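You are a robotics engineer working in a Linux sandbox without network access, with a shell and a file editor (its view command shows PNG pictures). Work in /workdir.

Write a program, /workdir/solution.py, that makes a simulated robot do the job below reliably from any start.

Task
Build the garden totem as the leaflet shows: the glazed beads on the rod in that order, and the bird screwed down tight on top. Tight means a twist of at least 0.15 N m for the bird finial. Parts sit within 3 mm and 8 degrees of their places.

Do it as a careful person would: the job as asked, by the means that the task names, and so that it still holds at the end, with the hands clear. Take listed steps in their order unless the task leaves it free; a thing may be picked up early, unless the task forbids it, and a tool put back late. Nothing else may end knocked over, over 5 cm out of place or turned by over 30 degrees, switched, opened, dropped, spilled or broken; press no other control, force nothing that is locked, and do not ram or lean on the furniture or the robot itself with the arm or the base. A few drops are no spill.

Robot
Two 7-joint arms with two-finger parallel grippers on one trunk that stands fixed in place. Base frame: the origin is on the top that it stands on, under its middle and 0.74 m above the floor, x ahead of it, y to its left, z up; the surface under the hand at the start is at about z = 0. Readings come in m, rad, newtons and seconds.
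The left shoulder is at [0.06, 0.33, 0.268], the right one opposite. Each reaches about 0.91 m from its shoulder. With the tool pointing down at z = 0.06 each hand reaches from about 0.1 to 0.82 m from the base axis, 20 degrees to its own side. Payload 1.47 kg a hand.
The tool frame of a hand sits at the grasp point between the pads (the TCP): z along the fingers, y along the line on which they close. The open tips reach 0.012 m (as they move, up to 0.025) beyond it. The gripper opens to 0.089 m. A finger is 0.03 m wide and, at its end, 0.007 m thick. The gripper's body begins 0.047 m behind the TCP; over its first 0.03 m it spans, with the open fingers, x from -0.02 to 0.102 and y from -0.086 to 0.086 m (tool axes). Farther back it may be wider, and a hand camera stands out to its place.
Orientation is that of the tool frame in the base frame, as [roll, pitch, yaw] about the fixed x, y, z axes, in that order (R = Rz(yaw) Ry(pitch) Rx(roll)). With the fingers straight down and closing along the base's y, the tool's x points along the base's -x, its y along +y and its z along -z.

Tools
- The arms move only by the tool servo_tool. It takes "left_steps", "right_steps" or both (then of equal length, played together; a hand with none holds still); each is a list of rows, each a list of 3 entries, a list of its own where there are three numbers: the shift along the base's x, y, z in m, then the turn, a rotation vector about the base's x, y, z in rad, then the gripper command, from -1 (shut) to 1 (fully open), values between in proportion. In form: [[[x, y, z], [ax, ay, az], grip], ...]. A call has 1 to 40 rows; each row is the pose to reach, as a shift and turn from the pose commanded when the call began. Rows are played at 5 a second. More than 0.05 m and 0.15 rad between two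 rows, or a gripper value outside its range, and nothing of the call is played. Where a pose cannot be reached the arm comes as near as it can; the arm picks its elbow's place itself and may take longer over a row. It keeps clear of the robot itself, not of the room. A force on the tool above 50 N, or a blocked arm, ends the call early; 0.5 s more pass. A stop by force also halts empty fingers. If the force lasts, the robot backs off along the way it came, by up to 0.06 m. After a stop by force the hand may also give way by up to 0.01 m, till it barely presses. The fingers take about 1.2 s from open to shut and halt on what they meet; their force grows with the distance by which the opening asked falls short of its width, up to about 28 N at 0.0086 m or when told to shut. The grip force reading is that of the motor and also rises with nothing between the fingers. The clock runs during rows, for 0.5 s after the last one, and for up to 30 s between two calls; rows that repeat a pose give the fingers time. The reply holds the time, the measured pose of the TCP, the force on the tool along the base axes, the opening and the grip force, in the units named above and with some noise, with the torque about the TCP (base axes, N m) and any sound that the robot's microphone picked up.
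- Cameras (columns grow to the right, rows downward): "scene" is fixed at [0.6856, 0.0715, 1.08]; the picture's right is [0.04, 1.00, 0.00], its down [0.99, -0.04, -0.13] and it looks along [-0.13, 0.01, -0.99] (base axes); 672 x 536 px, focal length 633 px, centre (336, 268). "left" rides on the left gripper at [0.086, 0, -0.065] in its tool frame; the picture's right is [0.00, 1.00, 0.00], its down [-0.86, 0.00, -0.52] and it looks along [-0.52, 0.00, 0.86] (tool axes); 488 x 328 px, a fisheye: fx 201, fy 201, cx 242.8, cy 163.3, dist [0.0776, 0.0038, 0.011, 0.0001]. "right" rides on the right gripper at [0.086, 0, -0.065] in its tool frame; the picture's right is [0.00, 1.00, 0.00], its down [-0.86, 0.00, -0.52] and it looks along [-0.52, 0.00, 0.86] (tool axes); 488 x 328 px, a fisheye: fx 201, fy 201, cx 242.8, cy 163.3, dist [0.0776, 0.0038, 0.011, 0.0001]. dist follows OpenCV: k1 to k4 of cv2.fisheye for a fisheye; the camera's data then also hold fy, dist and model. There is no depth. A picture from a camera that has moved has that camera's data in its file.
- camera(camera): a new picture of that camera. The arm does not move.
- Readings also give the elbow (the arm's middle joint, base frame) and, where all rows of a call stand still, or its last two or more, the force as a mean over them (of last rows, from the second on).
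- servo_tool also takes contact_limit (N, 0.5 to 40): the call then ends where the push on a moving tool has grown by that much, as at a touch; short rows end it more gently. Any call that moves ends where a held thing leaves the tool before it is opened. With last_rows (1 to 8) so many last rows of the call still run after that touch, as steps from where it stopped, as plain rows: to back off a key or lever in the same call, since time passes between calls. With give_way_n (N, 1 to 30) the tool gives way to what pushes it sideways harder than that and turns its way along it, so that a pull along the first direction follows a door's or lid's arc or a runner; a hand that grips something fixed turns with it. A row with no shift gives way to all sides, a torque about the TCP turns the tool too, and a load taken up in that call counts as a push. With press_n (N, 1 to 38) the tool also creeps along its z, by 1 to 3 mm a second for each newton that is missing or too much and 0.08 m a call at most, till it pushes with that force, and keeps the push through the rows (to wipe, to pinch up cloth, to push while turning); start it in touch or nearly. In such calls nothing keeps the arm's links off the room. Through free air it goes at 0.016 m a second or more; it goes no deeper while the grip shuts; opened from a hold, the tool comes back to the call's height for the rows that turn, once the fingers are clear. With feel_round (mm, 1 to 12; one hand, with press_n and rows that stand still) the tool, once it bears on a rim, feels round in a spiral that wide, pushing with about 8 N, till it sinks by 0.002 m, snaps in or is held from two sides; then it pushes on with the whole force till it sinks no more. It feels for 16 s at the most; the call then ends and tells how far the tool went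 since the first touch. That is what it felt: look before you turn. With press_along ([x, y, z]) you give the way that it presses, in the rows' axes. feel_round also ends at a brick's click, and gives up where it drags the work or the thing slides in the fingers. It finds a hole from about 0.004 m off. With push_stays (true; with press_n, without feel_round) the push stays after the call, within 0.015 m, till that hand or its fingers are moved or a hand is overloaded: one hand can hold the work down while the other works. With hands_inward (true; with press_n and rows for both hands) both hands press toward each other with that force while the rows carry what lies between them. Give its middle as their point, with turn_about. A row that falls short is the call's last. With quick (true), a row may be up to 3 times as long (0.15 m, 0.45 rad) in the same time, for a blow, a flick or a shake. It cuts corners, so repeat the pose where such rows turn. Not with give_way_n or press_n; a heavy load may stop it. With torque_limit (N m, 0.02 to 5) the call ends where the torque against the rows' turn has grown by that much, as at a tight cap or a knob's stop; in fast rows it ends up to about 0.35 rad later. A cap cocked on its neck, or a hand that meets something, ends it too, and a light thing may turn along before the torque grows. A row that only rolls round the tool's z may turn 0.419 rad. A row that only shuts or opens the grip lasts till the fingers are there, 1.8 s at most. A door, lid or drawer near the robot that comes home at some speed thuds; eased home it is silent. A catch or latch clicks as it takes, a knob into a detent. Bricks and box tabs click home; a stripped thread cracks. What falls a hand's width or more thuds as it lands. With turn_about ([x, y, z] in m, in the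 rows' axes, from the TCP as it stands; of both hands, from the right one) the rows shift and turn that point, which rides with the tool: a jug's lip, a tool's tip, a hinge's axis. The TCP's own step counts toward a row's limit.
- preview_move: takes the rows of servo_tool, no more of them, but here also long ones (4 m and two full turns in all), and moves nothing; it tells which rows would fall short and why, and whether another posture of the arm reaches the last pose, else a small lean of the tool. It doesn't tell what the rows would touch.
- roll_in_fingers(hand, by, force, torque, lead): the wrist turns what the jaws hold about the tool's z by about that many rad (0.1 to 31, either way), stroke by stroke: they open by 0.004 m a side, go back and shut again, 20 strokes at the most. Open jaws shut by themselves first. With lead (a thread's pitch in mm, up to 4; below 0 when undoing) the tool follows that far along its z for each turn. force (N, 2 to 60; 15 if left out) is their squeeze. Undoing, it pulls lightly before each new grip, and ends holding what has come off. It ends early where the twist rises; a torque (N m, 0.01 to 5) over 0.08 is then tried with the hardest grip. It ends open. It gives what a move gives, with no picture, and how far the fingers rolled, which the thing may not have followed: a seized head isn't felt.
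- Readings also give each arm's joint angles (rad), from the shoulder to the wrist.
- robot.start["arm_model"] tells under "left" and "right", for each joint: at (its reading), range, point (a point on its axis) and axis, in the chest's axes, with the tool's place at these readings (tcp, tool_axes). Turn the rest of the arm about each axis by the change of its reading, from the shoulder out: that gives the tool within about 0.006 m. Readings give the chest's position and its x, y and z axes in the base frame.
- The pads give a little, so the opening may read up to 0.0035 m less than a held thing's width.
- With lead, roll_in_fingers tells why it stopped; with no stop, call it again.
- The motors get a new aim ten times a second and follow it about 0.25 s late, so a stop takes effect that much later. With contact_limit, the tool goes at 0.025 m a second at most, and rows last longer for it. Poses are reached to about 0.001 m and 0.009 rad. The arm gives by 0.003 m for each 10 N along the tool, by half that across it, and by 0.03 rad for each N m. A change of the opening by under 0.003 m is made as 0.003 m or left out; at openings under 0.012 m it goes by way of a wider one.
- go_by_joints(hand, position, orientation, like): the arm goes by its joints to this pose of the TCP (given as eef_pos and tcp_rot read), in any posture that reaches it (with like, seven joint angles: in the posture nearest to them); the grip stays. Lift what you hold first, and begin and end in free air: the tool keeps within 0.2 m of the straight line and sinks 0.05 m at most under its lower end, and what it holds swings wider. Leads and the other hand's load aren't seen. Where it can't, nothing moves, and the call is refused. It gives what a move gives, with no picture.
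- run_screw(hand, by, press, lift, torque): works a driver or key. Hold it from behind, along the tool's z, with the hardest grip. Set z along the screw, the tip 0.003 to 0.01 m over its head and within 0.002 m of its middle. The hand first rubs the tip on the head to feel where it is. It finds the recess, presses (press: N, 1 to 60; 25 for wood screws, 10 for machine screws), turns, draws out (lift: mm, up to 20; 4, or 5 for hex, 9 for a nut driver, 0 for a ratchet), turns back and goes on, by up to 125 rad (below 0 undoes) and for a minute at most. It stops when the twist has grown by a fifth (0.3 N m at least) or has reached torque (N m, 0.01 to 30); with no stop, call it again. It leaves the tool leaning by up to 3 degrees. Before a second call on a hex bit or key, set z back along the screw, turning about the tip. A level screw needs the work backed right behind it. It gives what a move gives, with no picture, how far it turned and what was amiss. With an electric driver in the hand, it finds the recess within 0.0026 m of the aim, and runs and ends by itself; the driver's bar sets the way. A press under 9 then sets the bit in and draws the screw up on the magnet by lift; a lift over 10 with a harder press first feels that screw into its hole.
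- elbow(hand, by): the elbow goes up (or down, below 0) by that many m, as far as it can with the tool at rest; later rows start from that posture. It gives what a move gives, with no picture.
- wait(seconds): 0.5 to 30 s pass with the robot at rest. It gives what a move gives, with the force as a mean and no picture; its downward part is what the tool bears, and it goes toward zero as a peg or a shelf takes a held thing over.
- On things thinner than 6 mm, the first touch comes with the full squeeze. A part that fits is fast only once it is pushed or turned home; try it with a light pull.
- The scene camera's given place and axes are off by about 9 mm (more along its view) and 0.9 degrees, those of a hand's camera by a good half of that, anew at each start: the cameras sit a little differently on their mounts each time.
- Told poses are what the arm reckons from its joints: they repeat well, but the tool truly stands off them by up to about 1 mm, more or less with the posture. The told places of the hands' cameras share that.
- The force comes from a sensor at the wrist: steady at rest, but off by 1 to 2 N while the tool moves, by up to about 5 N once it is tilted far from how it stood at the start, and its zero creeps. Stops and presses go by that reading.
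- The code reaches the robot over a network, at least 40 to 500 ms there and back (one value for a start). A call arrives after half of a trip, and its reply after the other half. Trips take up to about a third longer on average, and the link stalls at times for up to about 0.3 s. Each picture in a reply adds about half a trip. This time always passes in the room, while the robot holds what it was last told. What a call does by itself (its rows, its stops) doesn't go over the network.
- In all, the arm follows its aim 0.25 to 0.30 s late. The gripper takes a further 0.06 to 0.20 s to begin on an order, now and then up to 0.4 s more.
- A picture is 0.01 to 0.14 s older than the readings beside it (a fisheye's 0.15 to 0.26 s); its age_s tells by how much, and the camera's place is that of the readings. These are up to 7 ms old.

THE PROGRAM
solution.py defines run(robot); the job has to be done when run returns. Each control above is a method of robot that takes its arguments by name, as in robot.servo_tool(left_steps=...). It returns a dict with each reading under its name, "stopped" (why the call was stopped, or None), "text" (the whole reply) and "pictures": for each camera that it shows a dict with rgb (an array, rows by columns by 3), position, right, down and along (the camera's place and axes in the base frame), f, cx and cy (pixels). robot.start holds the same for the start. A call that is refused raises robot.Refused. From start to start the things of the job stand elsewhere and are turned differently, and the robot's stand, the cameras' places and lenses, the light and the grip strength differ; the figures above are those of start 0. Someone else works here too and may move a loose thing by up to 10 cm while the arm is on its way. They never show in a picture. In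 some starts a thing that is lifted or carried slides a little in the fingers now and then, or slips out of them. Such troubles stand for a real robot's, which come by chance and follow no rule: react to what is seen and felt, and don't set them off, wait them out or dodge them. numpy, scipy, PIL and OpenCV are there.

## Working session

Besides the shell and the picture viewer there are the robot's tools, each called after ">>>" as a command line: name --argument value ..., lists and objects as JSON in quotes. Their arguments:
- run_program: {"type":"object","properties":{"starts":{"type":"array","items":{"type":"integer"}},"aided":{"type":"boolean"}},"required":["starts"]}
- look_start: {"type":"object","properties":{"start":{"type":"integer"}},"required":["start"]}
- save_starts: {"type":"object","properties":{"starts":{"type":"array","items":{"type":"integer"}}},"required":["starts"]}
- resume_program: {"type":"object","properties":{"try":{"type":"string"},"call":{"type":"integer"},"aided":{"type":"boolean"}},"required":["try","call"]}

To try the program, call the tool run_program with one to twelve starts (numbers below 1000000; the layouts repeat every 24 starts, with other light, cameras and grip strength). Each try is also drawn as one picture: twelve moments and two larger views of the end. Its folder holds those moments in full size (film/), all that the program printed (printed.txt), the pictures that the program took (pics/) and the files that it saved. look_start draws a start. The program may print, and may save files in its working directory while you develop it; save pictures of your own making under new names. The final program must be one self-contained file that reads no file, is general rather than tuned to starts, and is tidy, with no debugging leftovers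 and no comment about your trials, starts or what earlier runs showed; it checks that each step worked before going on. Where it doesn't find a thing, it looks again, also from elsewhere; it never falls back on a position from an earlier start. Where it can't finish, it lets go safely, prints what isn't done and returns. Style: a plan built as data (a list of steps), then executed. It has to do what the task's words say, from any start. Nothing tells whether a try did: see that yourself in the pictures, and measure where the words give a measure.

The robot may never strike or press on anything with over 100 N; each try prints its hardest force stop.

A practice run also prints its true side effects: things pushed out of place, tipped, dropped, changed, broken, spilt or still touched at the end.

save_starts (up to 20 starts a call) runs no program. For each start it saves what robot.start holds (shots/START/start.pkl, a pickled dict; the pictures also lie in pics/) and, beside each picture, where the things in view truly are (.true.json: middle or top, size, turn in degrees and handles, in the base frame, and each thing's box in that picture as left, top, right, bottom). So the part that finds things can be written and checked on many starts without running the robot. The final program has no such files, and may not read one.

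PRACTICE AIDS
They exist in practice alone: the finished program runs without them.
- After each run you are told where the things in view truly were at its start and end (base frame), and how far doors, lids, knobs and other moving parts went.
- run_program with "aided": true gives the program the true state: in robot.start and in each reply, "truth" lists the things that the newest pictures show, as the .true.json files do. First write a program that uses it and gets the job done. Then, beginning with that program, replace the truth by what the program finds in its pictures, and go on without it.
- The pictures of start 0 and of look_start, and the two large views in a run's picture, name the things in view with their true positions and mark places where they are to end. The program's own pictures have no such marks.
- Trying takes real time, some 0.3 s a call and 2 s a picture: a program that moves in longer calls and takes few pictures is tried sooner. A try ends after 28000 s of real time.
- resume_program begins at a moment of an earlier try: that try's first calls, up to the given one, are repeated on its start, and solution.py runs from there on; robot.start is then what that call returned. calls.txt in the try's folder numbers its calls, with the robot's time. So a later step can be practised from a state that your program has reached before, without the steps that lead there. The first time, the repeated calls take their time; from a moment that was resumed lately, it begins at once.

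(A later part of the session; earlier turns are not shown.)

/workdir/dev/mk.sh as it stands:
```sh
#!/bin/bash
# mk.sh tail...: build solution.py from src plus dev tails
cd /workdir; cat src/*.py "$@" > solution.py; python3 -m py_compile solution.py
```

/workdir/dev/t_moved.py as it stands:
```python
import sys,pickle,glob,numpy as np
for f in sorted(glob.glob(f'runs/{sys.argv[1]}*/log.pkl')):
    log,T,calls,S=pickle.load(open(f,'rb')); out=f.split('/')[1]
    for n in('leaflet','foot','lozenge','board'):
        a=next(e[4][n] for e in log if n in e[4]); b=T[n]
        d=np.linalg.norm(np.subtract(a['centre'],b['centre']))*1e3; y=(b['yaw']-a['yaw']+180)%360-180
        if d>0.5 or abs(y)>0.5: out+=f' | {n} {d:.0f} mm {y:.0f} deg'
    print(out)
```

>>> run_program --starts '[141,190,31,137,187,174,179]' --aided true

```text
start 141: the program ran to its end; ended at 75 s after 46 calls; force stops 0; side effects: none; picture: runs/030_start141/film.png
truly, at the start (base frame, m): ribbed drum bead middle [0.551, 0.322, 0.031], turned -8.0 degrees; disc bead middle [0.334, -0.04, 0.02], turned -8.0 degrees; ball bead middle [0.57, 0.051, 0.032], turned 42.0 degrees; fluted bead middle [0.426, 0.364, 0.021], turned -114.0 degrees; cone bead middle [0.431, -0.034, 0.029], turned 29.0 degrees; barrel bead middle [0.552, 0.13, 0.025], turned 160.0 degrees; bird finial middle [0.621, 0.225, 0.015], turned -29.0 degrees; lozenge bead middle [0.385, -0.155, 0.029], turned 90.0 degrees; garden totem leaflet middle [0.181, 0.033, 0.133], turned 91.0 degrees; totem foot middle [0.435, 0.09, 0.12], turned 90.0 degrees; totem ware board middle [0.455, 0.09, 0.006], turned 90.0 degrees
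truly, at the end (base frame, m): ribbed drum bead middle [0.551, 0.322, 0.031], turned -8.0 degrees; disc bead middle [0.334, -0.04, 0.02], turned -8.0 degrees; ball bead middle [0.57, 0.051, 0.032], turned 42.0 degrees; fluted bead middle [0.426, 0.364, 0.021], turned -114.0 degrees; cone bead middle [0.431, -0.034, 0.029], turned 29.0 degrees; barrel bead middle [0.552, 0.13, 0.025], turned 160.0 degrees; bird finial middle [0.621, 0.225, 0.015], turned -29.0 degrees
The totem is built and the bird is tight.
t 74.6 calls 46 pics 14 cpu 9

start 190: the program ran to its end; ended at 84 s after 47 calls; force stops 0; side effects: none; picture: runs/030_start190/film.png
truly, at the start (base frame, m): ribbed drum bead middle [0.336, 0.241, 0.031], turned 54.0 degrees; disc bead middle [0.491, -0.174, 0.02], turned -55.0 degrees; ball bead middle [0.594, 0.116, 0.032], turned -109.0 degrees; fluted bead middle [0.589, 0.344, 0.021], turned -130.0 degrees; cone bead middle [0.543, 0.237, 0.029], turned 9.0 degrees; barrel bead middle [0.613, 0.052, 0.013], turned -118.0 degrees; bird finial middle [0.331, 0.379, 0.026], turned -180.0 degrees; totem foot middle [0.435, 0.09, 0.12], turned 90.0 degrees; lozenge bead middle [0.385, -0.155, 0.029], turned 90.0 degrees; totem ware board middle [0.455, 0.09, 0.006], turned 90.0 degrees; garden totem leaflet middle [0.167, 0.011, 0.133], turned 88.0 degrees
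truly, at the end (base frame, m): ribbed drum bead middle [0.336, 0.241, 0.031], turned 54.0 degrees; disc bead middle [0.491, -0.174, 0.02], turned -55.0 degrees; ball bead middle [0.594, 0.116, 0.032], turned -109.0 degrees; fluted bead middle [0.589, 0.344, 0.021], turned -130.0 degrees; cone bead middle [0.543, 0.237, 0.029], turned 9.0 degrees; barrel bead middle [0.613, 0.052, 0.013], turned -118.0 degrees; bird finial middle [0.331, 0.379, 0.026], turned -180.0 degrees
The totem is built and the bird is tight.
t 84.3 calls 47 pics 14 cpu 9

start 31: the program ran to its end; ended at 69 s after 45 calls; force stops 0; side effects: none; picture: runs/030_start31/film.png
truly, at the start (base frame, m): ribbed drum bead middle [0.613, 0.266, 0.026], turned -57.0 degrees; disc bead middle [0.585, -0.085, 0.02], turned -114.0 degrees; ball bead middle [0.331, -0.029, 0.032], turned 102.0 degrees; fluted bead middle [0.55, 0.061, 0.021], turned 92.0 degrees; cone bead middle [0.58, 0.385, 0.029], turned -87.0 degrees; barrel bead middle [0.524, -0.25, 0.017], turned 166.0 degrees; bird finial middle [0.394, 0.384, 0.026], turned 174.0 degrees; garden totem leaflet middle [0.187, 0.012, 0.133], turned 89.0 degrees; totem foot middle [0.435, 0.09, 0.12], turned 90.0 degrees; totem ware board middle [0.455, 0.09, 0.006], turned 90.0 degrees; lozenge bead middle [0.385, -0.155, 0.029], turned 90.0 degrees
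truly, at the end (base frame, m): ribbed drum bead middle [0.613, 0.266, 0.026], turned -57.0 degrees; disc bead middle [0.585, -0.085, 0.02], turned -114.0 degrees; ball bead middle [0.331, -0.029, 0.032], turned 102.0 degrees; fluted bead middle [0.55, 0.061, 0.021], turned 92.0 degrees; cone bead middle [0.58, 0.385, 0.029], turned -87.0 degrees; barrel bead middle [0.524, -0.25, 0.017], turned 166.0 degrees; bird finial middle [0.394, 0.384, 0.026], turned 174.0 degrees
The totem is built and the bird is tight.
t 68.9 calls 45 pics 14 cpu 9

start 137: the program ran to its end; ended at 87 s after 49 calls; force stops 0; side effects: none; picture: runs/030_start137/film.png
truly, at the start (base frame, m): ribbed drum bead middle [0.35, 0.146, 0.031], turned -168.0 degrees; disc bead middle [0.586, -0.205, 0.02], turned -135.0 degrees; ball bead middle [0.35, -0.173, 0.032], turned -177.0 degrees; fluted bead middle [0.613, -0.017, 0.016], turned 153.0 degrees; cone bead middle [0.345, 0.291, 0.029], turned -33.0 degrees; barrel bead middle [0.562, -0.094, 0.025], turned 176.0 degrees; bird finial middle [0.464, 0.277, 0.026], turned 71.0 degrees; totem foot middle [0.435, -0.01, 0.12], turned 90.0 degrees; totem ware board middle [0.455, -0.01, 0.006], turned 90.0 degrees; garden totem leaflet middle [0.176, 0.032, 0.133], turned 91.0 degrees; lozenge bead middle [0.385, -0.255, 0.029], turned 90.0 degrees
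truly, at the end (base frame, m): ribbed drum bead middle [0.35, 0.146, 0.031], turned -168.0 degrees; disc bead middle [0.586, -0.205, 0.02], turned -135.0 degrees; ball bead middle [0.35, -0.173, 0.032], turned -177.0 degrees; fluted bead middle [0.613, -0.017, 0.016], turned 153.0 degrees; cone bead middle [0.345, 0.291, 0.029], turned -33.0 degrees; barrel bead middle [0.562, -0.094, 0.025], turned 176.0 degrees; bird finial middle [0.464, 0.277, 0.026], turned 71.0 degrees
The totem is built and the bird is tight.
t 87.1 calls 49 pics 14 cpu 9

start 187: the program ran to its end; ended at 72 s after 45 calls; force stops 0; side effects: none; picture: runs/030_start187/film.png
truly, at the start (base frame, m): ribbed drum bead middle [0.444, 0.365, 0.026], turned -96.0 degrees; disc bead middle [0.826, 0.349, 0.019], turned -126.0 degrees; ball bead middle [0.683, 0.081, 0.032], turned 116.0 degrees; fluted bead middle [0.294, 0.237, 0.021], turned -74.0 degrees; cone bead middle [0.598, 0.337, 0.029], turned -89.0 degrees; barrel bead middle [0.756, 0.215, 0.025], turned -49.0 degrees; bird finial middle [0.322, 0.308, 0.026], turned -15.0 degrees; totem foot middle [0.56, 0.185, 0.12], turned -180.0 degrees; totem ware board middle [0.56, 0.205, 0.006], turned -180.0 degrees
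truly, at the end (base frame, m): ribbed drum bead middle [0.444, 0.365, 0.026], turned -96.0 degrees; disc bead middle [0.826, 0.349, 0.019], turned -126.0 degrees; ball bead middle [0.683, 0.081, 0.032], turned 116.0 degrees; fluted bead middle [0.294, 0.237, 0.021], turned -74.0 degrees; cone bead middle [0.598, 0.337, 0.029], turned -89.0 degrees; barrel bead middle [0.756, 0.215, 0.025], turned -49.0 degrees; bird finial middle [0.322, 0.308, 0.026], turned -15.0 degrees; garden totem leaflet middle [0.581, -0.111, 0.133], turned -174.0 degrees
The totem is built and the bird is tight.
t 71.7 calls 45 pics 14 cpu 8

start 174: the program ran to its end; ended at 93 s after 49 calls; force stops 0; side effects: none; picture: runs/030_start174/film.png
truly, at the start (base frame, m): ribbed drum bead middle [0.501, 0.149, 0.031], turned 128.0 degrees; disc bead middle [0.594, -0.239, 0.02], turned 162.0 degrees; ball bead middle [0.472, -0.162, 0.032], turned 138.0 degrees; fluted bead middle [0.589, 0.068, 0.021], turned -81.0 degrees; cone bead middle [0.56, -0.09, 0.029], turned 93.0 degrees; barrel bead middle [0.565, -0.378, 0.013], turned -5.0 degrees; bird finial middle [0.285, 0.263, 0.014], turned 18.0 degrees; totem foot middle [0.435, -0.01, 0.12], turned 90.0 degrees; garden totem leaflet middle [0.173, -0.004, 0.133], turned 87.0 degrees; lozenge bead middle [0.385, -0.255, 0.029], turned 90.0 degrees; totem ware board middle [0.455, -0.01, 0.006], turned 90.0 degrees
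truly, at the end (base frame, m): ribbed drum bead middle [0.501, 0.149, 0.031], turned 128.0 degrees; disc bead middle [0.594, -0.239, 0.02], turned 162.0 degrees; ball bead middle [0.472, -0.162, 0.032], turned 138.0 degrees; fluted bead middle [0.589, 0.068, 0.021], turned -81.0 degrees; cone bead middle [0.56, -0.09, 0.029], turned 93.0 degrees; barrel bead middle [0.565, -0.378, 0.013], turned -5.0 degrees; bird finial middle [0.285, 0.263, 0.014], turned 18.0 degrees
The totem is built and the bird is tight.
t 93.1 calls 49 pics 14 cpu 9

start 179: the program ran to its end; ended at 74 s after 46 calls; force stops 0; side effects: none; picture: runs/030_start179/film.png
truly, at the start (base frame, m): ribbed drum bead middle [0.615, 0.367, 0.026], turned -36.0 degrees; disc bead middle [0.494, -0.2, 0.02], turned -175.0 degrees; ball bead middle [0.593, -0.154, 0.032], turned 85.0 degrees; fluted bead middle [0.484, 0.392, 0.021], turned -108.0 degrees; cone bead middle [0.611, 0.181, 0.024], turned 112.0 degrees; barrel bead middle [0.472, -0.113, 0.025], turned -140.0 degrees; bird finial middle [0.581, 0.065, 0.026], turned -31.0 degrees; lozenge bead middle [0.385, -0.155, 0.029], turned 90.0 degrees; garden totem leaflet middle [0.185, 0.015, 0.133], turned 87.0 degrees; totem foot middle [0.435, 0.09, 0.12], turned 90.0 degrees; totem ware board middle [0.455, 0.09, 0.006], turned 90.0 degrees
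truly, at the end (base frame, m): ribbed drum bead middle [0.615, 0.367, 0.026], turned -36.0 degrees; disc bead middle [0.494, -0.2, 0.02], turned -175.0 degrees; ball bead middle [0.593, -0.154, 0.032], turned 85.0 degrees; fluted bead middle [0.484, 0.392, 0.021], turned -108.0 degrees; cone bead middle [0.611, 0.181, 0.024], turned 112.0 degrees; barrel bead middle [0.472, -0.113, 0.025], turned -140.0 degrees; bird finial middle [0.581, 0.065, 0.026], turned -31.0 degrees
The totem is built and the bird is tight.
t 74.1 calls 46 pics 14 cpu 9
```

```bash
cd /workdir && python dev/t_moved.py 030; grep -h "leant\|## survey\|REFUSED" runs/030*/log.txt | cut -c1-250; for s in 141 190 187; do sed -n 5,8p runs/030_start$s/log.txt | cut -c1-200; done
```

```text
030_start137
030_start141
030_start174
030_start179
030_start187
030_start190
030_start31
## survey foot [array([0.3, 0.7, 0. ]), array([-0.6,  1.2,  0. ])] leaflet [ 0.2 -0.7  0. ]
## survey foot [array([0.3, 0.2, 0. ]), array([-0.3, -0.4,  0. ])] leaflet [-0.1  1.5  0. ]
## survey foot [array([-0.3, -0.8,  0. ]), array([-0.1, -1.2,  0. ])] leaflet [-0.1  2.2  0. ]
## survey foot [array([ 1.4, -0.2,  0. ]), array([-0. , -0.3,  0. ])] leaflet [1.3 2.8 0. ]
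## survey foot [array([ 1.1, -1.3,  0. ]), array([ 0., -1.,  0.])] leaflet [ 5.3 -0.4  0. ]
## survey foot [array([0.9, 0.2, 0. ]), array([0.9, 0.2, 0. ])] leaflet [2.5 2.4 0. ]
## survey foot [array([0.4, 0. , 0. ]), array([-1. , -0.3,  0. ])] leaflet [0.5 4.1 0. ]
   [1] go_by l t=3.4 p=[0.491, 0.4219, 0.2894] F=[-0.1, -0.1, 0.1] T=[0.02, -0.02, 0.0] gap=0.0888 g=0.1 [ 0.7  -0.2  -0.83  2.   -0.15  1.28  3.06] dq=0.25 
   [2] go_by r t=6.2 p=[0.3438, -0.6118, 0.3803] F=[0.1, 0.0, 0.0] T=[0.01, 0.01, 0.0] gap=0.0888 g=0.1 [ 0.48 -0.52 -0.92  1.85 -0.41  1.62 -1.96] dq=0.00 
   [3] go_by l t=8.4 p=[0.3298, 0.6314, 0.4196] F=[-0.6, -0.6, -0.1] T=[0.09, -0.08, 0.04] gap=0.0888 g=0.0 [ 0.69  0.29 -1.96  1.56  0.51  1.92  2.28] dq=0.06 
   [4] go_by l t=10.5 p=[0.1642, 0.7162, 0.3797] F=[0.1, -0.1, -0.1] T=[0.01, 0.02, 0.0] gap=0.0888 g=0.1 [ 0.81  0.4  -2.34  1.85  0.28  1.57  2.08] dq=0.10 
   [1] go_by l t=3.3 p=[0.4384, 0.4467, 0.2859] F=[-0.1, 0.3, 0.0] T=[-0.05, -0.01, 0.01] gap=0.0887 g=0.0 [ 0.46 -0.36 -0.65  2.15 -0.23  1.28  3.04] dq=0.48 
   [2] go_by r t=6.4 p=[0.4106, -0.4834, 0.4303] F=[0.2, -0.4, 0.0] T=[0.07, 0.01, -0.03] gap=0.0887 g=0.0 [ 0.85  0.28 -1.51  1.35  0.18  2.09 -1.34] dq=0.07 
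   [3] go_by r t=8.2 p=[0.3436, -0.6126, 0.3804] F=[0.1, 0.2, 0.0] T=[-0.04, 0.01, -0.01] gap=0.0887 g=0.0 [ 1.19  0.46 -2.26  1.85  0.35  1.6  -1.27] dq=0.00 
   [4] go_by l t=9.8 p=[0.4393, 0.4353, 0.3606] F=[-0.1, 0.0, 0.7] T=[0.01, -0.03, 0.01] gap=0.0887 g=0.0 [ 0.66 -0.28 -0.8   1.83 -0.16  1.62  2.82] dq=0.08 
   [1] servo r t=8.0 p=[0.3404, -0.2859, 0.4255] F=[-0.2, 0.0, 0.2] T=[0.0, -0.05, 0.0] gap=0.0889 g=0.1   
   [2] go_by l t=9.6 p=[0.2594, 0.6767, 0.3799] F=[0.3, -0.1, 0.3] T=[0.02, 0.04, 0.0] gap=0.0889 g=0.0 [-1.15 -0.25  0.09  1.87  0.02  1.52  2.32] dq=0.02 
   [3] go_by r t=11.5 p=[0.3496, -0.2523, 0.3795] F=[0.0, -0.1, -0.1] T=[0.01, -0.02, 0.0] gap=0.0889 g=0.0 [-0.58 -0.72  0.52  2.11  0.34  1.68  1.94] dq=0.01 
   [4] pic 3 scene cal
```

```bash
cd /workdir && (OMP_NUM_THREADS=1 python dev/t_job.py "[0,1,3,4,5,6,7,8,9,10,11,12,13,14,15,16,17,18,19]" > /tmp/j1.txt 2>&1 & OMP_NUM_THREADS=1 python dev/t_job.py "list(range(20,40))" > /tmp/j2.txt 2>&1; wait); cat /tmp/j1.txt /tmp/j2.txt | cut -c1-260
```

```text
0 1 drum:l50 c0.8 g6 o22 | disc:r40 c3.4 g1 o79 | ball:l-75 c2.0 g5 o12 | flut:l33 c2.6 g2 o58 | cone:l-30 c3.1 g2 o99 | barr:r0 c0.5 g4 o70 | bird:l c0.2 g4 o99 | bird:r c0.0 g65 o99 legs 54 t 17
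1 1 drum:l40 c1.6 g5 o14 | disc:r40 c3.4 g1 o17 | ball:r40 c1.2 g3 o99 | flut:l-60 c1.2 g3 o24 | cone:l33 c3.7 g2 o24 | barr:l0 c0.5 g4 o99 | bird:l c0.0 g7 o99 | bird:r c0.0 g138 o99 legs 54 t 14
3 1 drum:l50 c0.5 g8 o36 | disc:l40 c3.4 g1 o99 | ball:l40 c1.4 g7 o12 | flut:l33 c1.4 g3 o59 | cone:l33 c3.7 g2 o29 | barr:l-15 c1.0 g5 o99 | bird:l c0.0 g7 o99 | bird:r c0.0 g58 o99 | DOWN tilt0 | bird:l c0.0 g18 o99 legs 60 t 13
4 1 drum:l40 c0.9 g6 o86 | disc:r40 c1.9 g3 o51 | ball:r40 c3.3 g1 o80 | flut:l33 c2.6 g2 o58 | cone:l-30 c3.6 g2 o17 | barr:r0 c0.6 g4 o77 | bird:l c0.0 g6 o99 | bird:r c0.0 g32 o99 legs 54 t 10
5 1 drum:l40 c1.2 g5 o30 | disc:r40 c3.7 g1 o14 | ball:r40 c1.2 g3 o39 | flut:l33 c2.5 g2 o59 | cone:r-30 c3.6 g2 o99 | barr:r0 c0.6 g4 o99 | bird:l c0.0 g7 o19 | bird:r c0.0 g99 o63 legs 55 t 10
6 1 drum:l40 c1.3 g5 o56 | disc:r40 c3.4 g1 o50 | ball:r40 c1.3 g3 o36 | flut:l33 c2.5 g2 o76 | cone:r-30 c3.6 g2 o99 | barr:r0 c0.6 g4 o99 | bird:l c0.0 g5 o29 | bird:r c0.0 g160 o99 legs 58 t 11
7 1 drum:l40 c0.6 g7 o32 | disc:r40 c3.3 g1 o82 | ball:r40 c1.3 g3 o32 | flut:l-45 c2.7 g2 o99 | cone:l33 c3.8 g2 o99 | barr:r90 c0.6 g3 o83 | bird:l c0.0 g6 o99 | bird:r c0.0 g109 o99 legs 62 t 11
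8 1 drum:r40 c3.0 g9 o5 | disc:r40 c3.4 g1 o75 | ball:r40 c1.1 g3 o18 | flut:r33 c2.6 g2 o81 | cone:r33 c3.8 g2 o27 | barr:l33 c1.1 g4 o79 | bird:r('ends', -1, np.float6 c1.9 g2 o50 | DOWN tilt78 | bird:r c1.5 g2 o70 | bird:l c0.0 g105 o99 legs 57 t 10
9 1 drum:l40 c1.0 g6 o23 | disc:l40 c3.7 g4 o3 | ball:l40 c1.3 g3 o94 | flut:l33 c2.6 g2 o25 | cone:l33 c3.7 g2 o24 | barr:l0 c0.5 g4 o99 | bird:l c0.0 g6 o99 | bird:r c0.0 g79 o99 | DOWN tilt0 | bird:l c0.0 g18 o99 legs 56 t 11
10 1 drum:l40 c1.9 g6 o11 | disc:r0 c1.6 g3 o51 | DOWN tilt0 | disc:l40 c5.3 g1 o7 | ball:r40 c0.6 g6 o99 | flut:l33 c2.5 g2 o44 | cone:l-30 c3.6 g2 o30 | barr:l0 c0.5 g4 o99 | bird:l c0.0 g6 o17 | bird:r c0.0 g106 o88 legs 64 t 14
11 1 drum:l40 c1.0 g7 o25 | disc:r40 c3.4 g1 o35 | ball:r40 c1.2 g3 o68 | flut:l33 c2.6 g2 o87 | cone:l33 c2.2 g5 o28 | barr:r0 c0.5 g4 o54 | bird:l c0.0 g6 o99 | bird:r c0.0 g113 o99 legs 59 t 11
12 1 drum:l40 c1.3 g5 o36 | disc:l40 c3.4 g1 o99 | ball:l40 c1.5 g3 o38 | flut:l33 c2.5 g2 o20 | cone:l33 c3.7 g2 o24 | barr:l0 c0.5 g4 o99 | bird:r c0.5 g3 o99 | bird:l c0.0 g119 o99 legs 50 t 10
13 1 drum:l40 c2.6 g3 o28 | disc:l40 c1.2 g5 o20 | ball:l40 c1.1 g3 o33 | flut:l33 c2.5 g2 o50 | cone:r33 c3.7 g2 o49 | barr:l75 c0.6 g5 o32 | bird:l c2.2 g3 o99 | bird:r c0.0 g104 o99 | DOWN tilt0 | bird:l c0.0 g18 o99 legs 65 t 11
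14 1 drum:r40 c1.0 g6 o18 | disc:l-45 c3.1 g1 o36 | DOWN tilt0 | disc:r40 c3.3 g2 o28 | ball:r40 c1.1 g3 o17 | flut:r-60 c1.2 g3 o76 | cone:r-30 c2.1 g8 o89 | barr:r15 c1.0 g5 o99 | bird:r c1.9 g3 o99 | DOWN tilt82 | bird:r c0.5 g3 o64 | bird:l c0.0 g102 o84 l
15 1 drum:l40 c1.3 g5 o25 | disc:l15 c2.3 g2 o43 | DOWN tilt0 | disc:l40 c3.3 g1 o18 | ball:l40 c1.3 g3 o26 | flut:l33 c2.5 g2 o32 | cone:l-30 c2.1 g8 o99 | barr:l15 c1.0 g5 o99 | bird:l c0.0 g7 o95 | bird:r c0.0 g99 o99 | DOWN tilt0 | bird:l c0.0 g18 o99 legs
16 1 drum:l40 c1.3 g5 o18 | disc:r40 c6.1 g1 o3 | ball:r40 c1.3 g3 o40 | flut:l33 c2.5 g2 o29 | cone:r40 c2.2 g7 o99 | barr:r0 c0.6 g4 o99 | bird:l c0.0 g7 o99 | bird:r c0.0 g88 o86 legs 60 t 16
17 1 drum:l40 c1.4 g5 o36 | disc:r40 c3.5 g1 o64 | ball:r40 c1.4 g3 o16 | flut:r33 c0.6 g5 o24 | cone:l33 c3.8 g2 o18 | barr:r15 c0.9 g5 o99 | bird:l c2.0 g1 o99 | bird:r c0.0 g87 o99 legs 62 t 15
18 1 drum:l40 c1.4 g5 o57 | disc:r40 c3.4 g1 o34 | ball:r40 c1.4 g3 o26 | flut:l-45 c2.8 g2 o36 | cone:l-30 c3.6 g2 o99 | barr:r0 c0.7 g4 o99 | bird:l c1.5 g3 o16 | bird:r c0.0 g99 o58 legs 57 t 16
19 1 drum:l40 c0.5 g9 o34 | disc:l40 c1.8 g3 o25 | ball:l40 c1.3 g3 o35 | flut:l33 c2.7 g2 o14 | cone:l33 c3.7 g2 o99 | barr:l-15 c0.9 g5 o99 | bird:l c0.0 g7 o99 | bird:r c0.0 g58 o99 | DOWN tilt0 | bird:l c0.0 g18 o99 legs 55 t 19
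20 1 drum:l40 c1.4 g5 o27 | disc:l50 c1.0 g4 o35 | ball:l40 c1.4 g3 o16 | flut:l33 c2.6 g2 o31 | cone:l-30 c2.1 g5 o99 | barr:l0 c0.6 g4 o99 | bird:l c1.7 g3 o39 | bird:r c0.0 g87 o99 | DOWN tilt0 | bird:l c0.0 g18 o99 legs 68 t 32
21 1 drum:l40 c1.0 g6 o35 | disc:r0 c1.6 g3 o17 | DOWN tilt0 | disc:r40 c3.3 g1 o48 | ball:l40 c1.2 g7 o14 | flut:l33 c2.6 g2 o54 | cone:r-30 c3.6 g2 o43 | barr:l26 c1.0 g4 o23 | bird:l c0.0 g5 o99 | bird:r c0.0 g106 o99 legs 67 t 12
22 1 drum:l40 c1.4 g5 o24 | disc:r40 c3.5 g1 o51 | ball:l40 c1.1 g3 o19 | flut:l33 c2.6 g2 o45 | cone:l-30 c3.6 g2 o99 | barr:r-15 c1.0 g5 o99 | bird:l c0.0 g7 o81 | bird:r c0.0 g99 o61 legs 56 t 12
23 1 drum:l40 c1.1 g6 o20 | disc:r40 c1.3 g3 o72 | ball:r40 c1.4 g3 o28 | flut:l40 c0.7 g4 o20 | cone:r-30 c2.2 g5 o99 | barr:l-90 c4.0 g3 o6 | bird:l c1.7 g4 o99 | bird:r c0.0 g85 o67 legs 61 t 11
24 1 drum:l50 c0.8 g6 o22 | disc:r40 c3.4 g1 o84 | ball:l-75 c3.7 g7 o4 | flut:l33 c2.6 g2 o58 | cone:l-30 c2.1 g5 o99 | barr:r0 c0.6 g4 o79 | bird:l c0.2 g4 o99 | bird:r c0.0 g41 o90 legs 58 t 11
25 1 drum:l40 c1.6 g5 o14 | disc:r40 c3.4 g1 o17 | ball:r40 c1.2 g3 o99 | flut:l-60 c1.2 g3 o24 | cone:l33 c3.7 g2 o24 | barr:l0 c0.5 g4 o99 | bird:l c0.0 g7 o99 | bird:r c0.0 g138 o99 legs 54 t 10
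26 1 drum:l40 c1.0 g6 o18 | disc:l40 c2.7 g2 o19 | ball:l40 c1.1 g3 o70 | flut:l33 c2.5 g2 o85 | cone:l33 c3.7 g2 o99 | barr:l-45 c1.4 g4 o99 | bird:r c1.8 g3 o99 | bird:l c0.0 g86 o99 legs 53 t 10
27 1 drum:l50 c0.5 g8 o36 | disc:l40 c3.4 g1 o99 | ball:l40 c1.4 g7 o12 | flut:l33 c1.4 g3 o59 | cone:l33 c3.7 g2 o29 | barr:l-15 c1.0 g5 o99 | bird:l c0.0 g7 o99 | bird:r c0.0 g40 o99 | DOWN tilt0 | bird:l c0.0 g18 o99 legs 58 t 11
28 1 drum:l40 c0.9 g6 o86 | disc:r40 c1.9 g3 o51 | ball:r40 c3.3 g1 o80 | flut:l33 c2.6 g2 o58 | cone:l-30 c3.6 g2 o17 | barr:r0 c0.6 g4 o77 | bird:l c0.0 g6 o99 | bird:r c0.0 g33 o99 legs 54 t 10
29 1 drum:l40 c1.2 g5 o30 | disc:r40 c3.7 g1 o14 | ball:r40 c1.2 g3 o39 | flut:l33 c2.5 g2 o59 | cone:r-30 c3.6 g2 o99 | barr:r0 c0.6 g4 o99 | bird:l c0.0 g7 o19 | bird:r c0.0 g99 o63 legs 55 t 10
30 1 drum:l40 c1.3 g5 o56 | disc:r40 c3.4 g1 o50 | ball:r40 c1.4 g3 o36 | flut:l33 c2.5 g2 o76 | cone:r-30 c3.6 g2 o99 | barr:r0 c0.6 g4 o99 | bird:l c0.0 g5 o30 | bird:r c0.0 g160 o99 legs 55 t 10
31 1 drum:l40 c0.6 g7 o32 | disc:r40 c3.3 g1 o82 | ball:r40 c1.3 g3 o32 | flut:l-45 c2.7 g2 o99 | cone:l33 c3.8 g2 o99 | barr:r90 c0.6 g3 o83 | bird:l c0.0 g6 o99 | bird:r c0.0 g109 o99 legs 60 t 10
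32 1 drum:r40 c3.0 g9 o5 | disc:r40 c3.4 g1 o75 | ball:r40 c1.1 g3 o18 | flut:r33 c2.6 g2 o81 | cone:r33 c3.8 g2 o27 | barr:l33 c1.1 g4 o79 | bird:r('ends', -1, np.float6 c1.9 g2 o50 | DOWN tilt78 | bird:r c1.5 g2 o70 | bird:l c0.0 g105 o99 legs 56 t 10
33 1 drum:l40 c1.0 g6 o23 | disc:l40 c3.7 g4 o3 | ball:l40 c1.3 g3 o94 | flut:l33 c2.6 g2 o25 | cone:l33 c3.7 g2 o24 | barr:l0 c0.5 g4 o99 | bird:l c0.0 g6 o99 | bird:r c0.0 g40 o92 | DOWN tilt0 | bird:l c0.0 g18 o99 legs 57 t 10
34 1 drum:l40 c1.8 g6 o11 | disc:r0 c1.6 g3 o51 | DOWN tilt0 | disc:l40 c5.3 g1 o7 | ball:r40 c0.6 g6 o99 | flut:l33 c2.5 g2 o44 | cone:l-30 c3.6 g2 o30 | barr:l0 c0.5 g4 o99 | bird:l c0.0 g6 o17 | bird:r c0.0 g172 o99 legs 68 t 18
35 1 drum:l40 c1.0 g7 o25 | disc:r40 c3.4 g1 o35 | ball:r40 c1.2 g3 o68 | flut:l33 c2.6 g2 o87 | cone:l33 c2.2 g5 o28 | barr:r0 c0.5 g4 o54 | bird:l c0.0 g6 o99 | bird:r c0.0 g113 o99 legs 59 t 18
36 1 drum:l40 c1.3 g5 o36 | disc:l40 c3.4 g1 o99 | ball:l40 c1.5 g3 o38 | flut:l33 c2.5 g2 o20 | cone:l33 c3.7 g2 o24 | barr:l0 c0.5 g4 o99 | bird:r c0.5 g3 o99 | bird:l c0.0 g119 o99 legs 49 t 13
37 1 drum:l40 c2.6 g3 o28 | disc:l40 c1.2 g5 o20 | ball:l40 c1.1 g3 o33 | flut:l33 c2.5 g2 o50 | cone:r33 c3.7 g2 o49 | barr:l75 c0.6 g5 o32 | bird:l c2.2 g3 o99 | bird:r c0.0 g104 o99 | DOWN tilt0 | bird:l c0.0 g18 o99 legs 65 t 17
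38 1 drum:r40 c1.0 g6 o18 | disc:l-45 c3.1 g1 o36 | DOWN tilt0 | disc:r40 c3.3 g2 o28 | ball:r40 c1.1 g3 o17 | flut:r50 c1.5 g3 o66 | cone:r33 c2.1 g8 o88 | barr:r15 c0.9 g5 o99 | bird:r c1.9 g3 o99 | DOWN tilt82 | bird:r c0.5 g3 o64 | bird:l c0.0 g64 o99 legs
39 1 drum:l40 c1.3 g5 o25 | disc:l15 c2.3 g2 o43 | DOWN tilt0 | disc:l40 c3.3 g1 o18 | ball:l40 c1.3 g3 o26 | flut:l33 c2.5 g2 o32 | cone:l-30 c2.1 g8 o99 | barr:l15 c1.0 g5 o99 | bird:l c0.0 g7 o95 | bird:r c0.0 g58 o99 | DOWN tilt0 | bird:l c0.0 g18 o99 legs
```

```bash
cd /workdir && grep -c FAILED /tmp/j1.txt /tmp/j2.txt; dev/mk.sh dev/devtools.py dev/tail_job.py
```

```text
/tmp/j1.txt:0
/tmp/j2.txt:0
```

>>> run_program --starts '[192,193,194,195,196,197,198,199,200,201,202,203]' --aided true

```text
start 192: the program ran to its end; ended at 872 s after 429 calls; force stops 0; side effects: none; picture: runs/031_start192/film.png
truly, at the start (base frame, m): ribbed drum bead middle [0.613, 0.242, 0.026], turned -73.0 degrees; disc bead middle [0.532, -0.253, 0.02], turned -142.0 degrees; ball bead middle [0.28, -0.08, 0.023], turned -84.0 degrees; fluted bead middle [0.492, 0.288, 0.021], turned 75.0 degrees; cone bead middle [0.61, 0.093, 0.024], turned -113.0 degrees; barrel bead middle [0.404, -0.075, 0.025], turned 92.0 degrees; bird finial middle [0.391, 0.366, 0.015], turned 44.0 degrees; lozenge bead middle [0.385, -0.205, 0.029], turned 90.0 degrees; garden totem leaflet middle [0.165, 0.035, 0.133], turned 91.0 degrees; totem foot middle [0.435, 0.04, 0.12], turned 90.0 degrees
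truly, at the end (base frame, m): ribbed drum bead middle [0.435, 0.039, 0.063], turned 134.0 degrees; disc bead middle [0.436, 0.039, 0.09], turned 171.0 degrees; ball bead middle [0.435, 0.04, 0.118], turned -173.0 degrees; fluted bead middle [0.436, 0.039, 0.147], turned 135.0 degrees; cone bead middle [0.436, 0.039, 0.172], turned -54.0 degrees; barrel bead middle [0.435, 0.039, 0.202], turned 102.0 degrees; bird finial middle [0.435, 0.04, 0.242], turned -79.0 degrees
Trouble in the step 'put the drum bead on the rod': the drum has slipped out of the fingers
The totem is built and the bird is tight.
t 871.6 calls 428 pics 60 cpu 33

start 193: the program ran to its end; ended at 830 s after 400 calls; force stops 0; side effects: none; picture: runs/031_start193/film.png
truly, at the start (base frame, m): ribbed drum bead middle [0.413, 0.119, 0.031], turned 1.0 degrees; disc bead middle [0.473, -0.263, 0.02], turned -179.0 degrees; ball bead middle [0.572, -0.274, 0.032], turned 88.0 degrees; fluted bead middle [0.516, 0.31, 0.017], turned -151.0 degrees; cone bead middle [0.517, 0.174, 0.029], turned -89.0 degrees; barrel bead middle [0.501, 0.104, 0.025], turned -41.0 degrees; bird finial middle [0.407, 0.252, 0.026], turned -137.0 degrees; garden totem leaflet middle [0.174, -0.04, 0.133], turned 86.0 degrees; totem foot middle [0.435, -0.01, 0.12], turned 90.0 degrees; lozenge bead middle [0.385, -0.255, 0.029], turned 90.0 degrees; totem ware board middle [0.455, -0.01, 0.006], turned 90.0 degrees
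truly, at the end (base frame, m): ribbed drum bead middle [0.436, -0.01, 0.063], turned 166.0 degrees; disc bead middle [0.436, -0.009, 0.09], turned 165.0 degrees; ball bead middle [0.436, -0.009, 0.118], turned 68.0 degrees; fluted bead middle [0.436, -0.009, 0.147], turned 115.0 degrees; cone bead middle [0.437, -0.009, 0.172], turned -165.0 degrees; barrel bead middle [0.435, -0.009, 0.202], turned -28.0 degrees; bird finial middle [0.436, -0.01, 0.242], turned 71.0 degrees
The totem is built and the bird is tight.
t 830.1 calls 399 pics 52 cpu 33

start 194: the program ran to its end; ended at 761 s after 382 calls; force stops 0; side effects: none; picture: runs/031_start194/film.png
truly, at the start (base frame, m): ribbed drum bead middle [0.485, 0.332, 0.031], turned 82.0 degrees; disc bead middle [0.67, 0.359, 0.016], turned 79.0 degrees; ball bead middle [0.719, 0.247, 0.032], turned 160.0 degrees; fluted bead middle [0.372, 0.22, 0.021], turned -106.0 degrees; cone bead middle [0.572, 0.316, 0.029], turned 148.0 degrees; barrel bead middle [0.895, 0.284, 0.013], turned -115.0 degrees; bird finial middle [0.212, 0.172, 0.014], turned 12.0 degrees; garden totem leaflet middle [0.567, -0.101, 0.133], turned -171.0 degrees; totem foot middle [0.56, 0.185, 0.12], turned 180.0 degrees; totem ware board middle [0.56, 0.205, 0.006], turned 180.0 degrees; lozenge bead middle [0.805, 0.135, 0.029], turned 180.0 degrees
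truly, at the end (base frame, m): ribbed drum bead middle [0.561, 0.184, 0.063], turned -69.0 degrees; disc bead middle [0.561, 0.184, 0.09], turned 82.0 degrees; ball bead middle [0.562, 0.185, 0.118], turned 159.0 degrees; fluted bead middle [0.56, 0.184, 0.147], turned -166.0 degrees; cone bead middle [0.561, 0.185, 0.172], turned 162.0 degrees; barrel bead middle [0.562, 0.185, 0.202], turned -69.0 degrees; bird finial middle [0.561, 0.185, 0.242], turned -125.0 degrees; garden totem leaflet middle [0.567, -0.101, 0.133], turned -171.0 degrees
The totem is built and the bird is tight.
t 760.9 calls 382 pics 52 cpu 29

start 195: the program ran to its end; ended at 867 s after 446 calls; force stops 0; side effects: none; picture: runs/031_start195/film.png
truly, at the start (base frame, m): ribbed drum bead middle [0.426, 0.362, 0.026], turned -92.0 degrees; disc bead middle [0.842, 0.341, 0.02], turned 107.0 degrees; ball bead middle [0.62, 0.07, 0.032], turned -81.0 degrees; fluted bead middle [0.574, 0.351, 0.019], turned -117.0 degrees; cone bead middle [0.437, 0.146, 0.029], turned 162.0 degrees; barrel bead middle [0.684, 0.223, 0.025], turned -160.0 degrees; bird finial middle [0.319, 0.201, 0.026], turned -130.0 degrees; garden totem leaflet middle [0.591, -0.125, 0.133], turned -177.0 degrees; totem foot middle [0.56, 0.185, 0.12], turned -180.0 degrees; totem ware board middle [0.56, 0.205, 0.006], turned -180.0 degrees; lozenge bead middle [0.805, 0.135, 0.029], turned -180.0 degrees
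truly, at the end (base frame, m): ribbed drum bead middle [0.561, 0.185, 0.063], turned -160.0 degrees; disc bead middle [0.561, 0.184, 0.09], turned -121.0 degrees; ball bead middle [0.561, 0.184, 0.118], turned -51.0 degrees; fluted bead middle [0.562, 0.184, 0.147], turned -160.0 degrees; cone bead middle [0.562, 0.185, 0.172], turned 176.0 degrees; barrel bead middle [0.562, 0.185, 0.202], turned -160.0 degrees; bird finial middle [0.561, 0.185, 0.242], turned 16.0 degrees; garden totem leaflet middle [0.591, -0.125, 0.133], turned -177.0 degrees
Trouble in the step 'put the disc bead on the rod': the left hand was stopped in row 4 (left hand): the force on the tool changed by as much as was asked; the commanded pose now lies on the row's line, as far along as the tool got
The totem is built and the bird is tight.
t 866.7 calls 445 pics 60 cpu 41

start 196: the program ran to its end; ended at 861 s after 409 calls; force stops 0; side effects: none; picture: runs/031_start196/film.png
truly, at the start (base frame, m): ribbed drum bead middle [0.574, 0.005, 0.031], turned -110.0 degrees; disc bead middle [0.537, -0.328, 0.018], turned -131.0 degrees; ball bead middle [0.62, -0.144, 0.02], turned -62.0 degrees; fluted bead middle [0.397, 0.149, 0.021], turned 107.0 degrees; cone bead middle [0.414, 0.33, 0.017], turned -139.0 degrees; barrel bead middle [0.477, -0.131, 0.025], turned 144.0 degrees; bird finial middle [0.334, 0.276, 0.026], turned -76.0 degrees; totem foot middle [0.435, -0.01, 0.12], turned 90.0 degrees; garden totem leaflet middle [0.168, -0.045, 0.133], turned 89.0 degrees; totem ware board middle [0.455, -0.01, 0.006], turned 90.0 degrees; lozenge bead middle [0.385, -0.255, 0.029], turned 90.0 degrees
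truly, at the end (base frame, m): ribbed drum bead middle [0.436, -0.01, 0.063], turned -110.0 degrees; disc bead middle [0.436, -0.009, 0.09], turned 101.0 degrees; ball bead middle [0.436, -0.009, 0.118], turned 13.0 degrees; fluted bead middle [0.436, -0.009, 0.147], turned 122.0 degrees; cone bead middle [0.436, -0.009, 0.172], turned -155.0 degrees; barrel bead middle [0.436, -0.009, 0.202], turned 129.0 degrees; bird finial middle [0.436, -0.009, 0.242], turned 81.0 degrees
The totem is built and the bird is tight.
t 860.8 calls 408 pics 58 cpu 32

start 197: the program ran to its end; ended at 884 s after 450 calls; force stops 0; side effects: none; picture: runs/031_start197/film.png
truly, at the start (base frame, m): ribbed drum bead middle [0.5, 0.068, 0.031], turned 127.0 degrees; disc bead middle [0.584, -0.282, 0.02], turned 110.0 degrees; ball bead middle [0.499, -0.302, 0.032], turned 2.0 degrees; fluted bead middle [0.473, 0.184, 0.021], turned -21.0 degrees; cone bead middle [0.583, -0.125, 0.029], turned -8.0 degrees; barrel bead middle [0.572, -0.403, 0.025], turned -125.0 degrees; bird finial middle [0.349, 0.073, 0.026], turned 47.0 degrees; totem foot middle [0.435, -0.11, 0.12], turned 90.0 degrees; totem ware board middle [0.455, -0.11, 0.006], turned 90.0 degrees; lozenge bead middle [0.385, -0.355, 0.029], turned 90.0 degrees; garden totem leaflet middle [0.176, -0.009, 0.133], turned 92.0 degrees
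truly, at the end (base frame, m): ribbed drum bead middle [0.437, -0.109, 0.063], turned -23.0 degrees; disc bead middle [0.436, -0.11, 0.09], turned 18.0 degrees; ball bead middle [0.437, -0.109, 0.118], turned -44.0 degrees; fluted bead middle [0.435, -0.109, 0.147], turned -142.0 degrees; cone bead middle [0.436, -0.109, 0.172], turned -85.0 degrees; barrel bead middle [0.437, -0.109, 0.202], turned -21.0 degrees; bird finial middle [0.436, -0.11, 0.242], turned 79.0 degrees
Trouble in the step 'put the disc bead on the rod': the fingers did not close on the disc as expected
The totem is built and the bird is tight.
t 884.4 calls 448 pics 63 cpu 45

start 198: the program ran to its end; ended at 739 s after 389 calls; force stops 0; side effects: none; picture: runs/031_start198/film.png
truly, at the start (base frame, m): ribbed drum bead middle [0.501, 0.149, 0.031], turned 128.0 degrees; disc bead middle [0.594, -0.239, 0.02], turned 162.0 degrees; ball bead middle [0.472, -0.162, 0.032], turned 138.0 degrees; fluted bead middle [0.589, 0.068, 0.021], turned -81.0 degrees; cone bead middle [0.56, -0.09, 0.029], turned 93.0 degrees; barrel bead middle [0.565, -0.378, 0.013], turned -5.0 degrees; bird finial middle [0.285, 0.263, 0.014], turned 18.0 degrees; lozenge bead middle [0.385, -0.255, 0.029], turned 90.0 degrees; totem foot middle [0.435, -0.01, 0.12], turned 90.0 degrees; totem ware board middle [0.455, -0.01, 0.006], turned 90.0 degrees; garden totem leaflet middle [0.173, -0.004, 0.133], turned 87.0 degrees
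truly, at the end (base frame, m): ribbed drum bead middle [0.436, -0.009, 0.063], turned 98.0 degrees; disc bead middle [0.435, -0.008, 0.09], turned 176.0 degrees; ball bead middle [0.437, -0.009, 0.118], turned 122.0 degrees; fluted bead middle [0.436, -0.009, 0.147], turned -67.0 degrees; cone bead middle [0.436, -0.01, 0.172], turned 108.0 degrees; barrel bead middle [0.435, -0.009, 0.202], turned -65.0 degrees; bird finial middle [0.436, -0.009, 0.242], turned -53.0 degrees
The totem is built and the bird is tight.
t 739.4 calls 388 pics 52 cpu 30

start 199: the program ran to its end; ended at 1028 s after 480 calls; force stops 0; side effects: none; picture: runs/031_start199/film.png
truly, at the start (base frame, m): ribbed drum bead middle [0.613, 0.266, 0.026], turned -57.0 degrees; disc bead middle [0.585, -0.085, 0.02], turned -114.0 degrees; ball bead middle [0.331, -0.029, 0.032], turned 102.0 degrees; fluted bead middle [0.55, 0.061, 0.021], turned 92.0 degrees; cone bead middle [0.58, 0.385, 0.029], turned -87.0 degrees; barrel bead middle [0.524, -0.25, 0.017], turned 166.0 degrees; bird finial middle [0.394, 0.384, 0.026], turned 174.0 degrees; totem foot middle [0.435, 0.09, 0.12], turned 90.0 degrees; totem ware board middle [0.455, 0.09, 0.006], turned 90.0 degrees; lozenge bead middle [0.385, -0.155, 0.029], turned 90.0 degrees; garden totem leaflet middle [0.187, 0.012, 0.133], turned 89.0 degrees
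truly, at the end (base frame, m): ribbed drum bead middle [0.436, 0.09, 0.063], turned -135.0 degrees; disc bead middle [0.437, 0.091, 0.09], turned -114.0 degrees; ball bead middle [0.436, 0.09, 0.118], turned 47.0 degrees; fluted bead middle [0.436, 0.09, 0.147], turned 93.0 degrees; cone bead middle [0.436, 0.089, 0.172], turned -116.0 degrees; barrel bead middle [0.436, 0.09, 0.202], turned 116.0 degrees; bird finial middle [0.436, 0.09, 0.242], turned 97.0 degrees
Trouble in the step 'put the disc bead on the rod': the disc has slipped out of the fingers
Trouble in the step 'put the cone bead on the rod': the cone has slipped out of the fingers
The totem is built and the bird is tight.
t 1027.7 calls 474 pics 64 cpu 40

start 200: the program ran to its end; ended at 877 s after 406 calls; force stops 0; side effects: none; picture: runs/031_start200/film.png
truly, at the start (base frame, m): ribbed drum bead middle [0.773, -0.218, 0.025], turned -167.0 degrees; disc bead middle [0.324, -0.341, 0.02], turned -168.0 degrees; ball bead middle [0.544, -0.317, 0.032], turned 135.0 degrees; fluted bead middle [0.688, -0.32, 0.021], turned 135.0 degrees; cone bead middle [0.645, -0.14, 0.029], turned -168.0 degrees; barrel bead middle [0.183, -0.309, 0.025], turned 83.0 degrees; bird finial middle [0.761, -0.136, 0.02], turned -32.0 degrees; garden totem leaflet middle [0.46, 0.124, 0.133], turned -2.0 degrees; totem foot middle [0.44, -0.185, 0.12], turned 0.0 degrees; totem ware board middle [0.44, -0.205, 0.006], turned 0.0 degrees; lozenge bead middle [0.195, -0.135, 0.029], turned 0.0 degrees
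truly, at the end (base frame, m): ribbed drum bead middle [0.441, -0.185, 0.063], turned 161.0 degrees; disc bead middle [0.44, -0.185, 0.09], turned -168.0 degrees; ball bead middle [0.441, -0.185, 0.118], turned 105.0 degrees; fluted bead middle [0.441, -0.185, 0.147], turned 150.0 degrees; cone bead middle [0.441, -0.185, 0.172], turned 177.0 degrees; barrel bead middle [0.44, -0.185, 0.202], turned 128.0 degrees; bird finial middle [0.441, -0.185, 0.242], turned 74.0 degrees; garden totem leaflet middle [0.46, 0.124, 0.133], turned -2.0 degrees
The totem is built and the bird is tight.
t 877.3 calls 406 pics 55 cpu 33

start 201: the program ran to its end; ended at 821 s after 411 calls; force stops 0; side effects: none; picture: runs/031_start201/film.png
truly, at the start (base frame, m): ribbed drum bead middle [0.338, 0.343, 0.031], turned 130.0 degrees; disc bead middle [0.692, 0.358, 0.016], turned 90.0 degrees; ball bead middle [0.693, 0.213, 0.032], turned -130.0 degrees; fluted bead middle [0.284, 0.249, 0.021], turned 123.0 degrees; cone bead middle [0.458, 0.331, 0.029], turned -165.0 degrees; barrel bead middle [0.559, 0.341, 0.025], turned 153.0 degrees; bird finial middle [0.402, 0.167, 0.026], turned 35.0 degrees; garden totem leaflet middle [0.597, -0.114, 0.133], turned 177.0 degrees; totem foot middle [0.56, 0.185, 0.12], turned 180.0 degrees; totem ware board middle [0.56, 0.205, 0.006], turned 180.0 degrees; lozenge bead middle [0.805, 0.135, 0.029], turned 180.0 degrees
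truly, at the end (base frame, m): ribbed drum bead middle [0.562, 0.185, 0.063], turned -81.0 degrees; disc bead middle [0.561, 0.185, 0.09], turned 19.0 degrees; ball bead middle [0.561, 0.186, 0.118], turned -136.0 degrees; fluted bead middle [0.562, 0.186, 0.147], turned -147.0 degrees; cone bead middle [0.561, 0.185, 0.172], turned -125.0 degrees; barrel bead middle [0.561, 0.186, 0.202], turned 62.0 degrees; bird finial middle [0.561, 0.185, 0.242], turned 41.0 degrees; garden totem leaflet middle [0.597, -0.114, 0.133], turned 177.0 degrees
The totem is built and the bird is tight.
t 820.4 calls 411 pics 56 cpu 33

start 202: the program ran to its end; ended at 948 s after 445 calls; force stops 0; side effects: none; picture: runs/031_start202/film.png
truly, at the start (base frame, m): ribbed drum bead middle [0.574, 0.129, 0.031], turned 36.0 degrees; disc bead middle [0.465, -0.045, 0.02], turned 164.0 degrees; ball bead middle [0.619, -0.031, 0.022], turned 175.0 degrees; fluted bead middle [0.47, 0.327, 0.021], turned -142.0 degrees; cone bead middle [0.4, 0.25, 0.029], turned 90.0 degrees; barrel bead middle [0.575, 0.239, 0.025], turned -131.0 degrees; bird finial middle [0.3, 0.314, 0.016], turned 77.0 degrees; totem foot middle [0.435, 0.09, 0.12], turned 90.0 degrees; lozenge bead middle [0.385, -0.155, 0.029], turned 90.0 degrees; totem ware board middle [0.455, 0.09, 0.006], turned 90.0 degrees; garden totem leaflet middle [0.169, 0.025, 0.133], turned 92.0 degrees
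truly, at the end (base frame, m): ribbed drum bead middle [0.436, 0.09, 0.063], turned 18.0 degrees; disc bead middle [0.437, 0.09, 0.09], turned 159.0 degrees; ball bead middle [0.436, 0.091, 0.118], turned -164.0 degrees; fluted bead middle [0.436, 0.091, 0.147], turned -129.0 degrees; cone bead middle [0.437, 0.091, 0.172], turned 90.0 degrees; barrel bead middle [0.436, 0.09, 0.202], turned -103.0 degrees; bird finial middle [0.436, 0.091, 0.242], turned 93.0 degrees
Trouble in the step 'screw the bird down tight': the bird has slipped out of the fingers
The totem is built and the bird is tight.
t 947.6 calls 445 pics 58 cpu 37

start 203: the program ran to its end; ended at 850 s after 431 calls; force stops 0; side effects: none; picture: runs/031_start203/film.png
truly, at the start (base frame, m): ribbed drum bead middle [0.615, 0.367, 0.026], turned -36.0 degrees; disc bead middle [0.494, -0.2, 0.02], turned -175.0 degrees; ball bead middle [0.593, -0.154, 0.032], turned 84.0 degrees; fluted bead middle [0.484, 0.392, 0.021], turned -108.0 degrees; cone bead middle [0.611, 0.181, 0.024], turned 111.0 degrees; barrel bead middle [0.472, -0.113, 0.025], turned -140.0 degrees; bird finial middle [0.581, 0.065, 0.026], turned -31.0 degrees; lozenge bead middle [0.385, -0.155, 0.029], turned 90.0 degrees; totem foot middle [0.435, 0.09, 0.12], turned 90.0 degrees; totem ware board middle [0.455, 0.09, 0.006], turned 90.0 degrees; garden totem leaflet middle [0.185, 0.015, 0.133], turned 87.0 degrees
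truly, at the end (base frame, m): ribbed drum bead middle [0.436, 0.09, 0.063], turned -27.0 degrees; disc bead middle [0.435, 0.091, 0.09], turned -174.0 degrees; ball bead middle [0.436, 0.091, 0.118], turned 107.0 degrees; fluted bead middle [0.435, 0.09, 0.147], turned 123.0 degrees; cone bead middle [0.435, 0.09, 0.172], turned 5.0 degrees; barrel bead middle [0.436, 0.09, 0.202], turned -50.0 degrees; bird finial middle [0.435, 0.091, 0.242], turned -51.0 degrees
Trouble in the step 'put the fluted bead on the rod': the fluted has slipped out of the fingers
The totem is built and the bird is tight.
t 850.1 calls 428 pics 58 cpu 34
```

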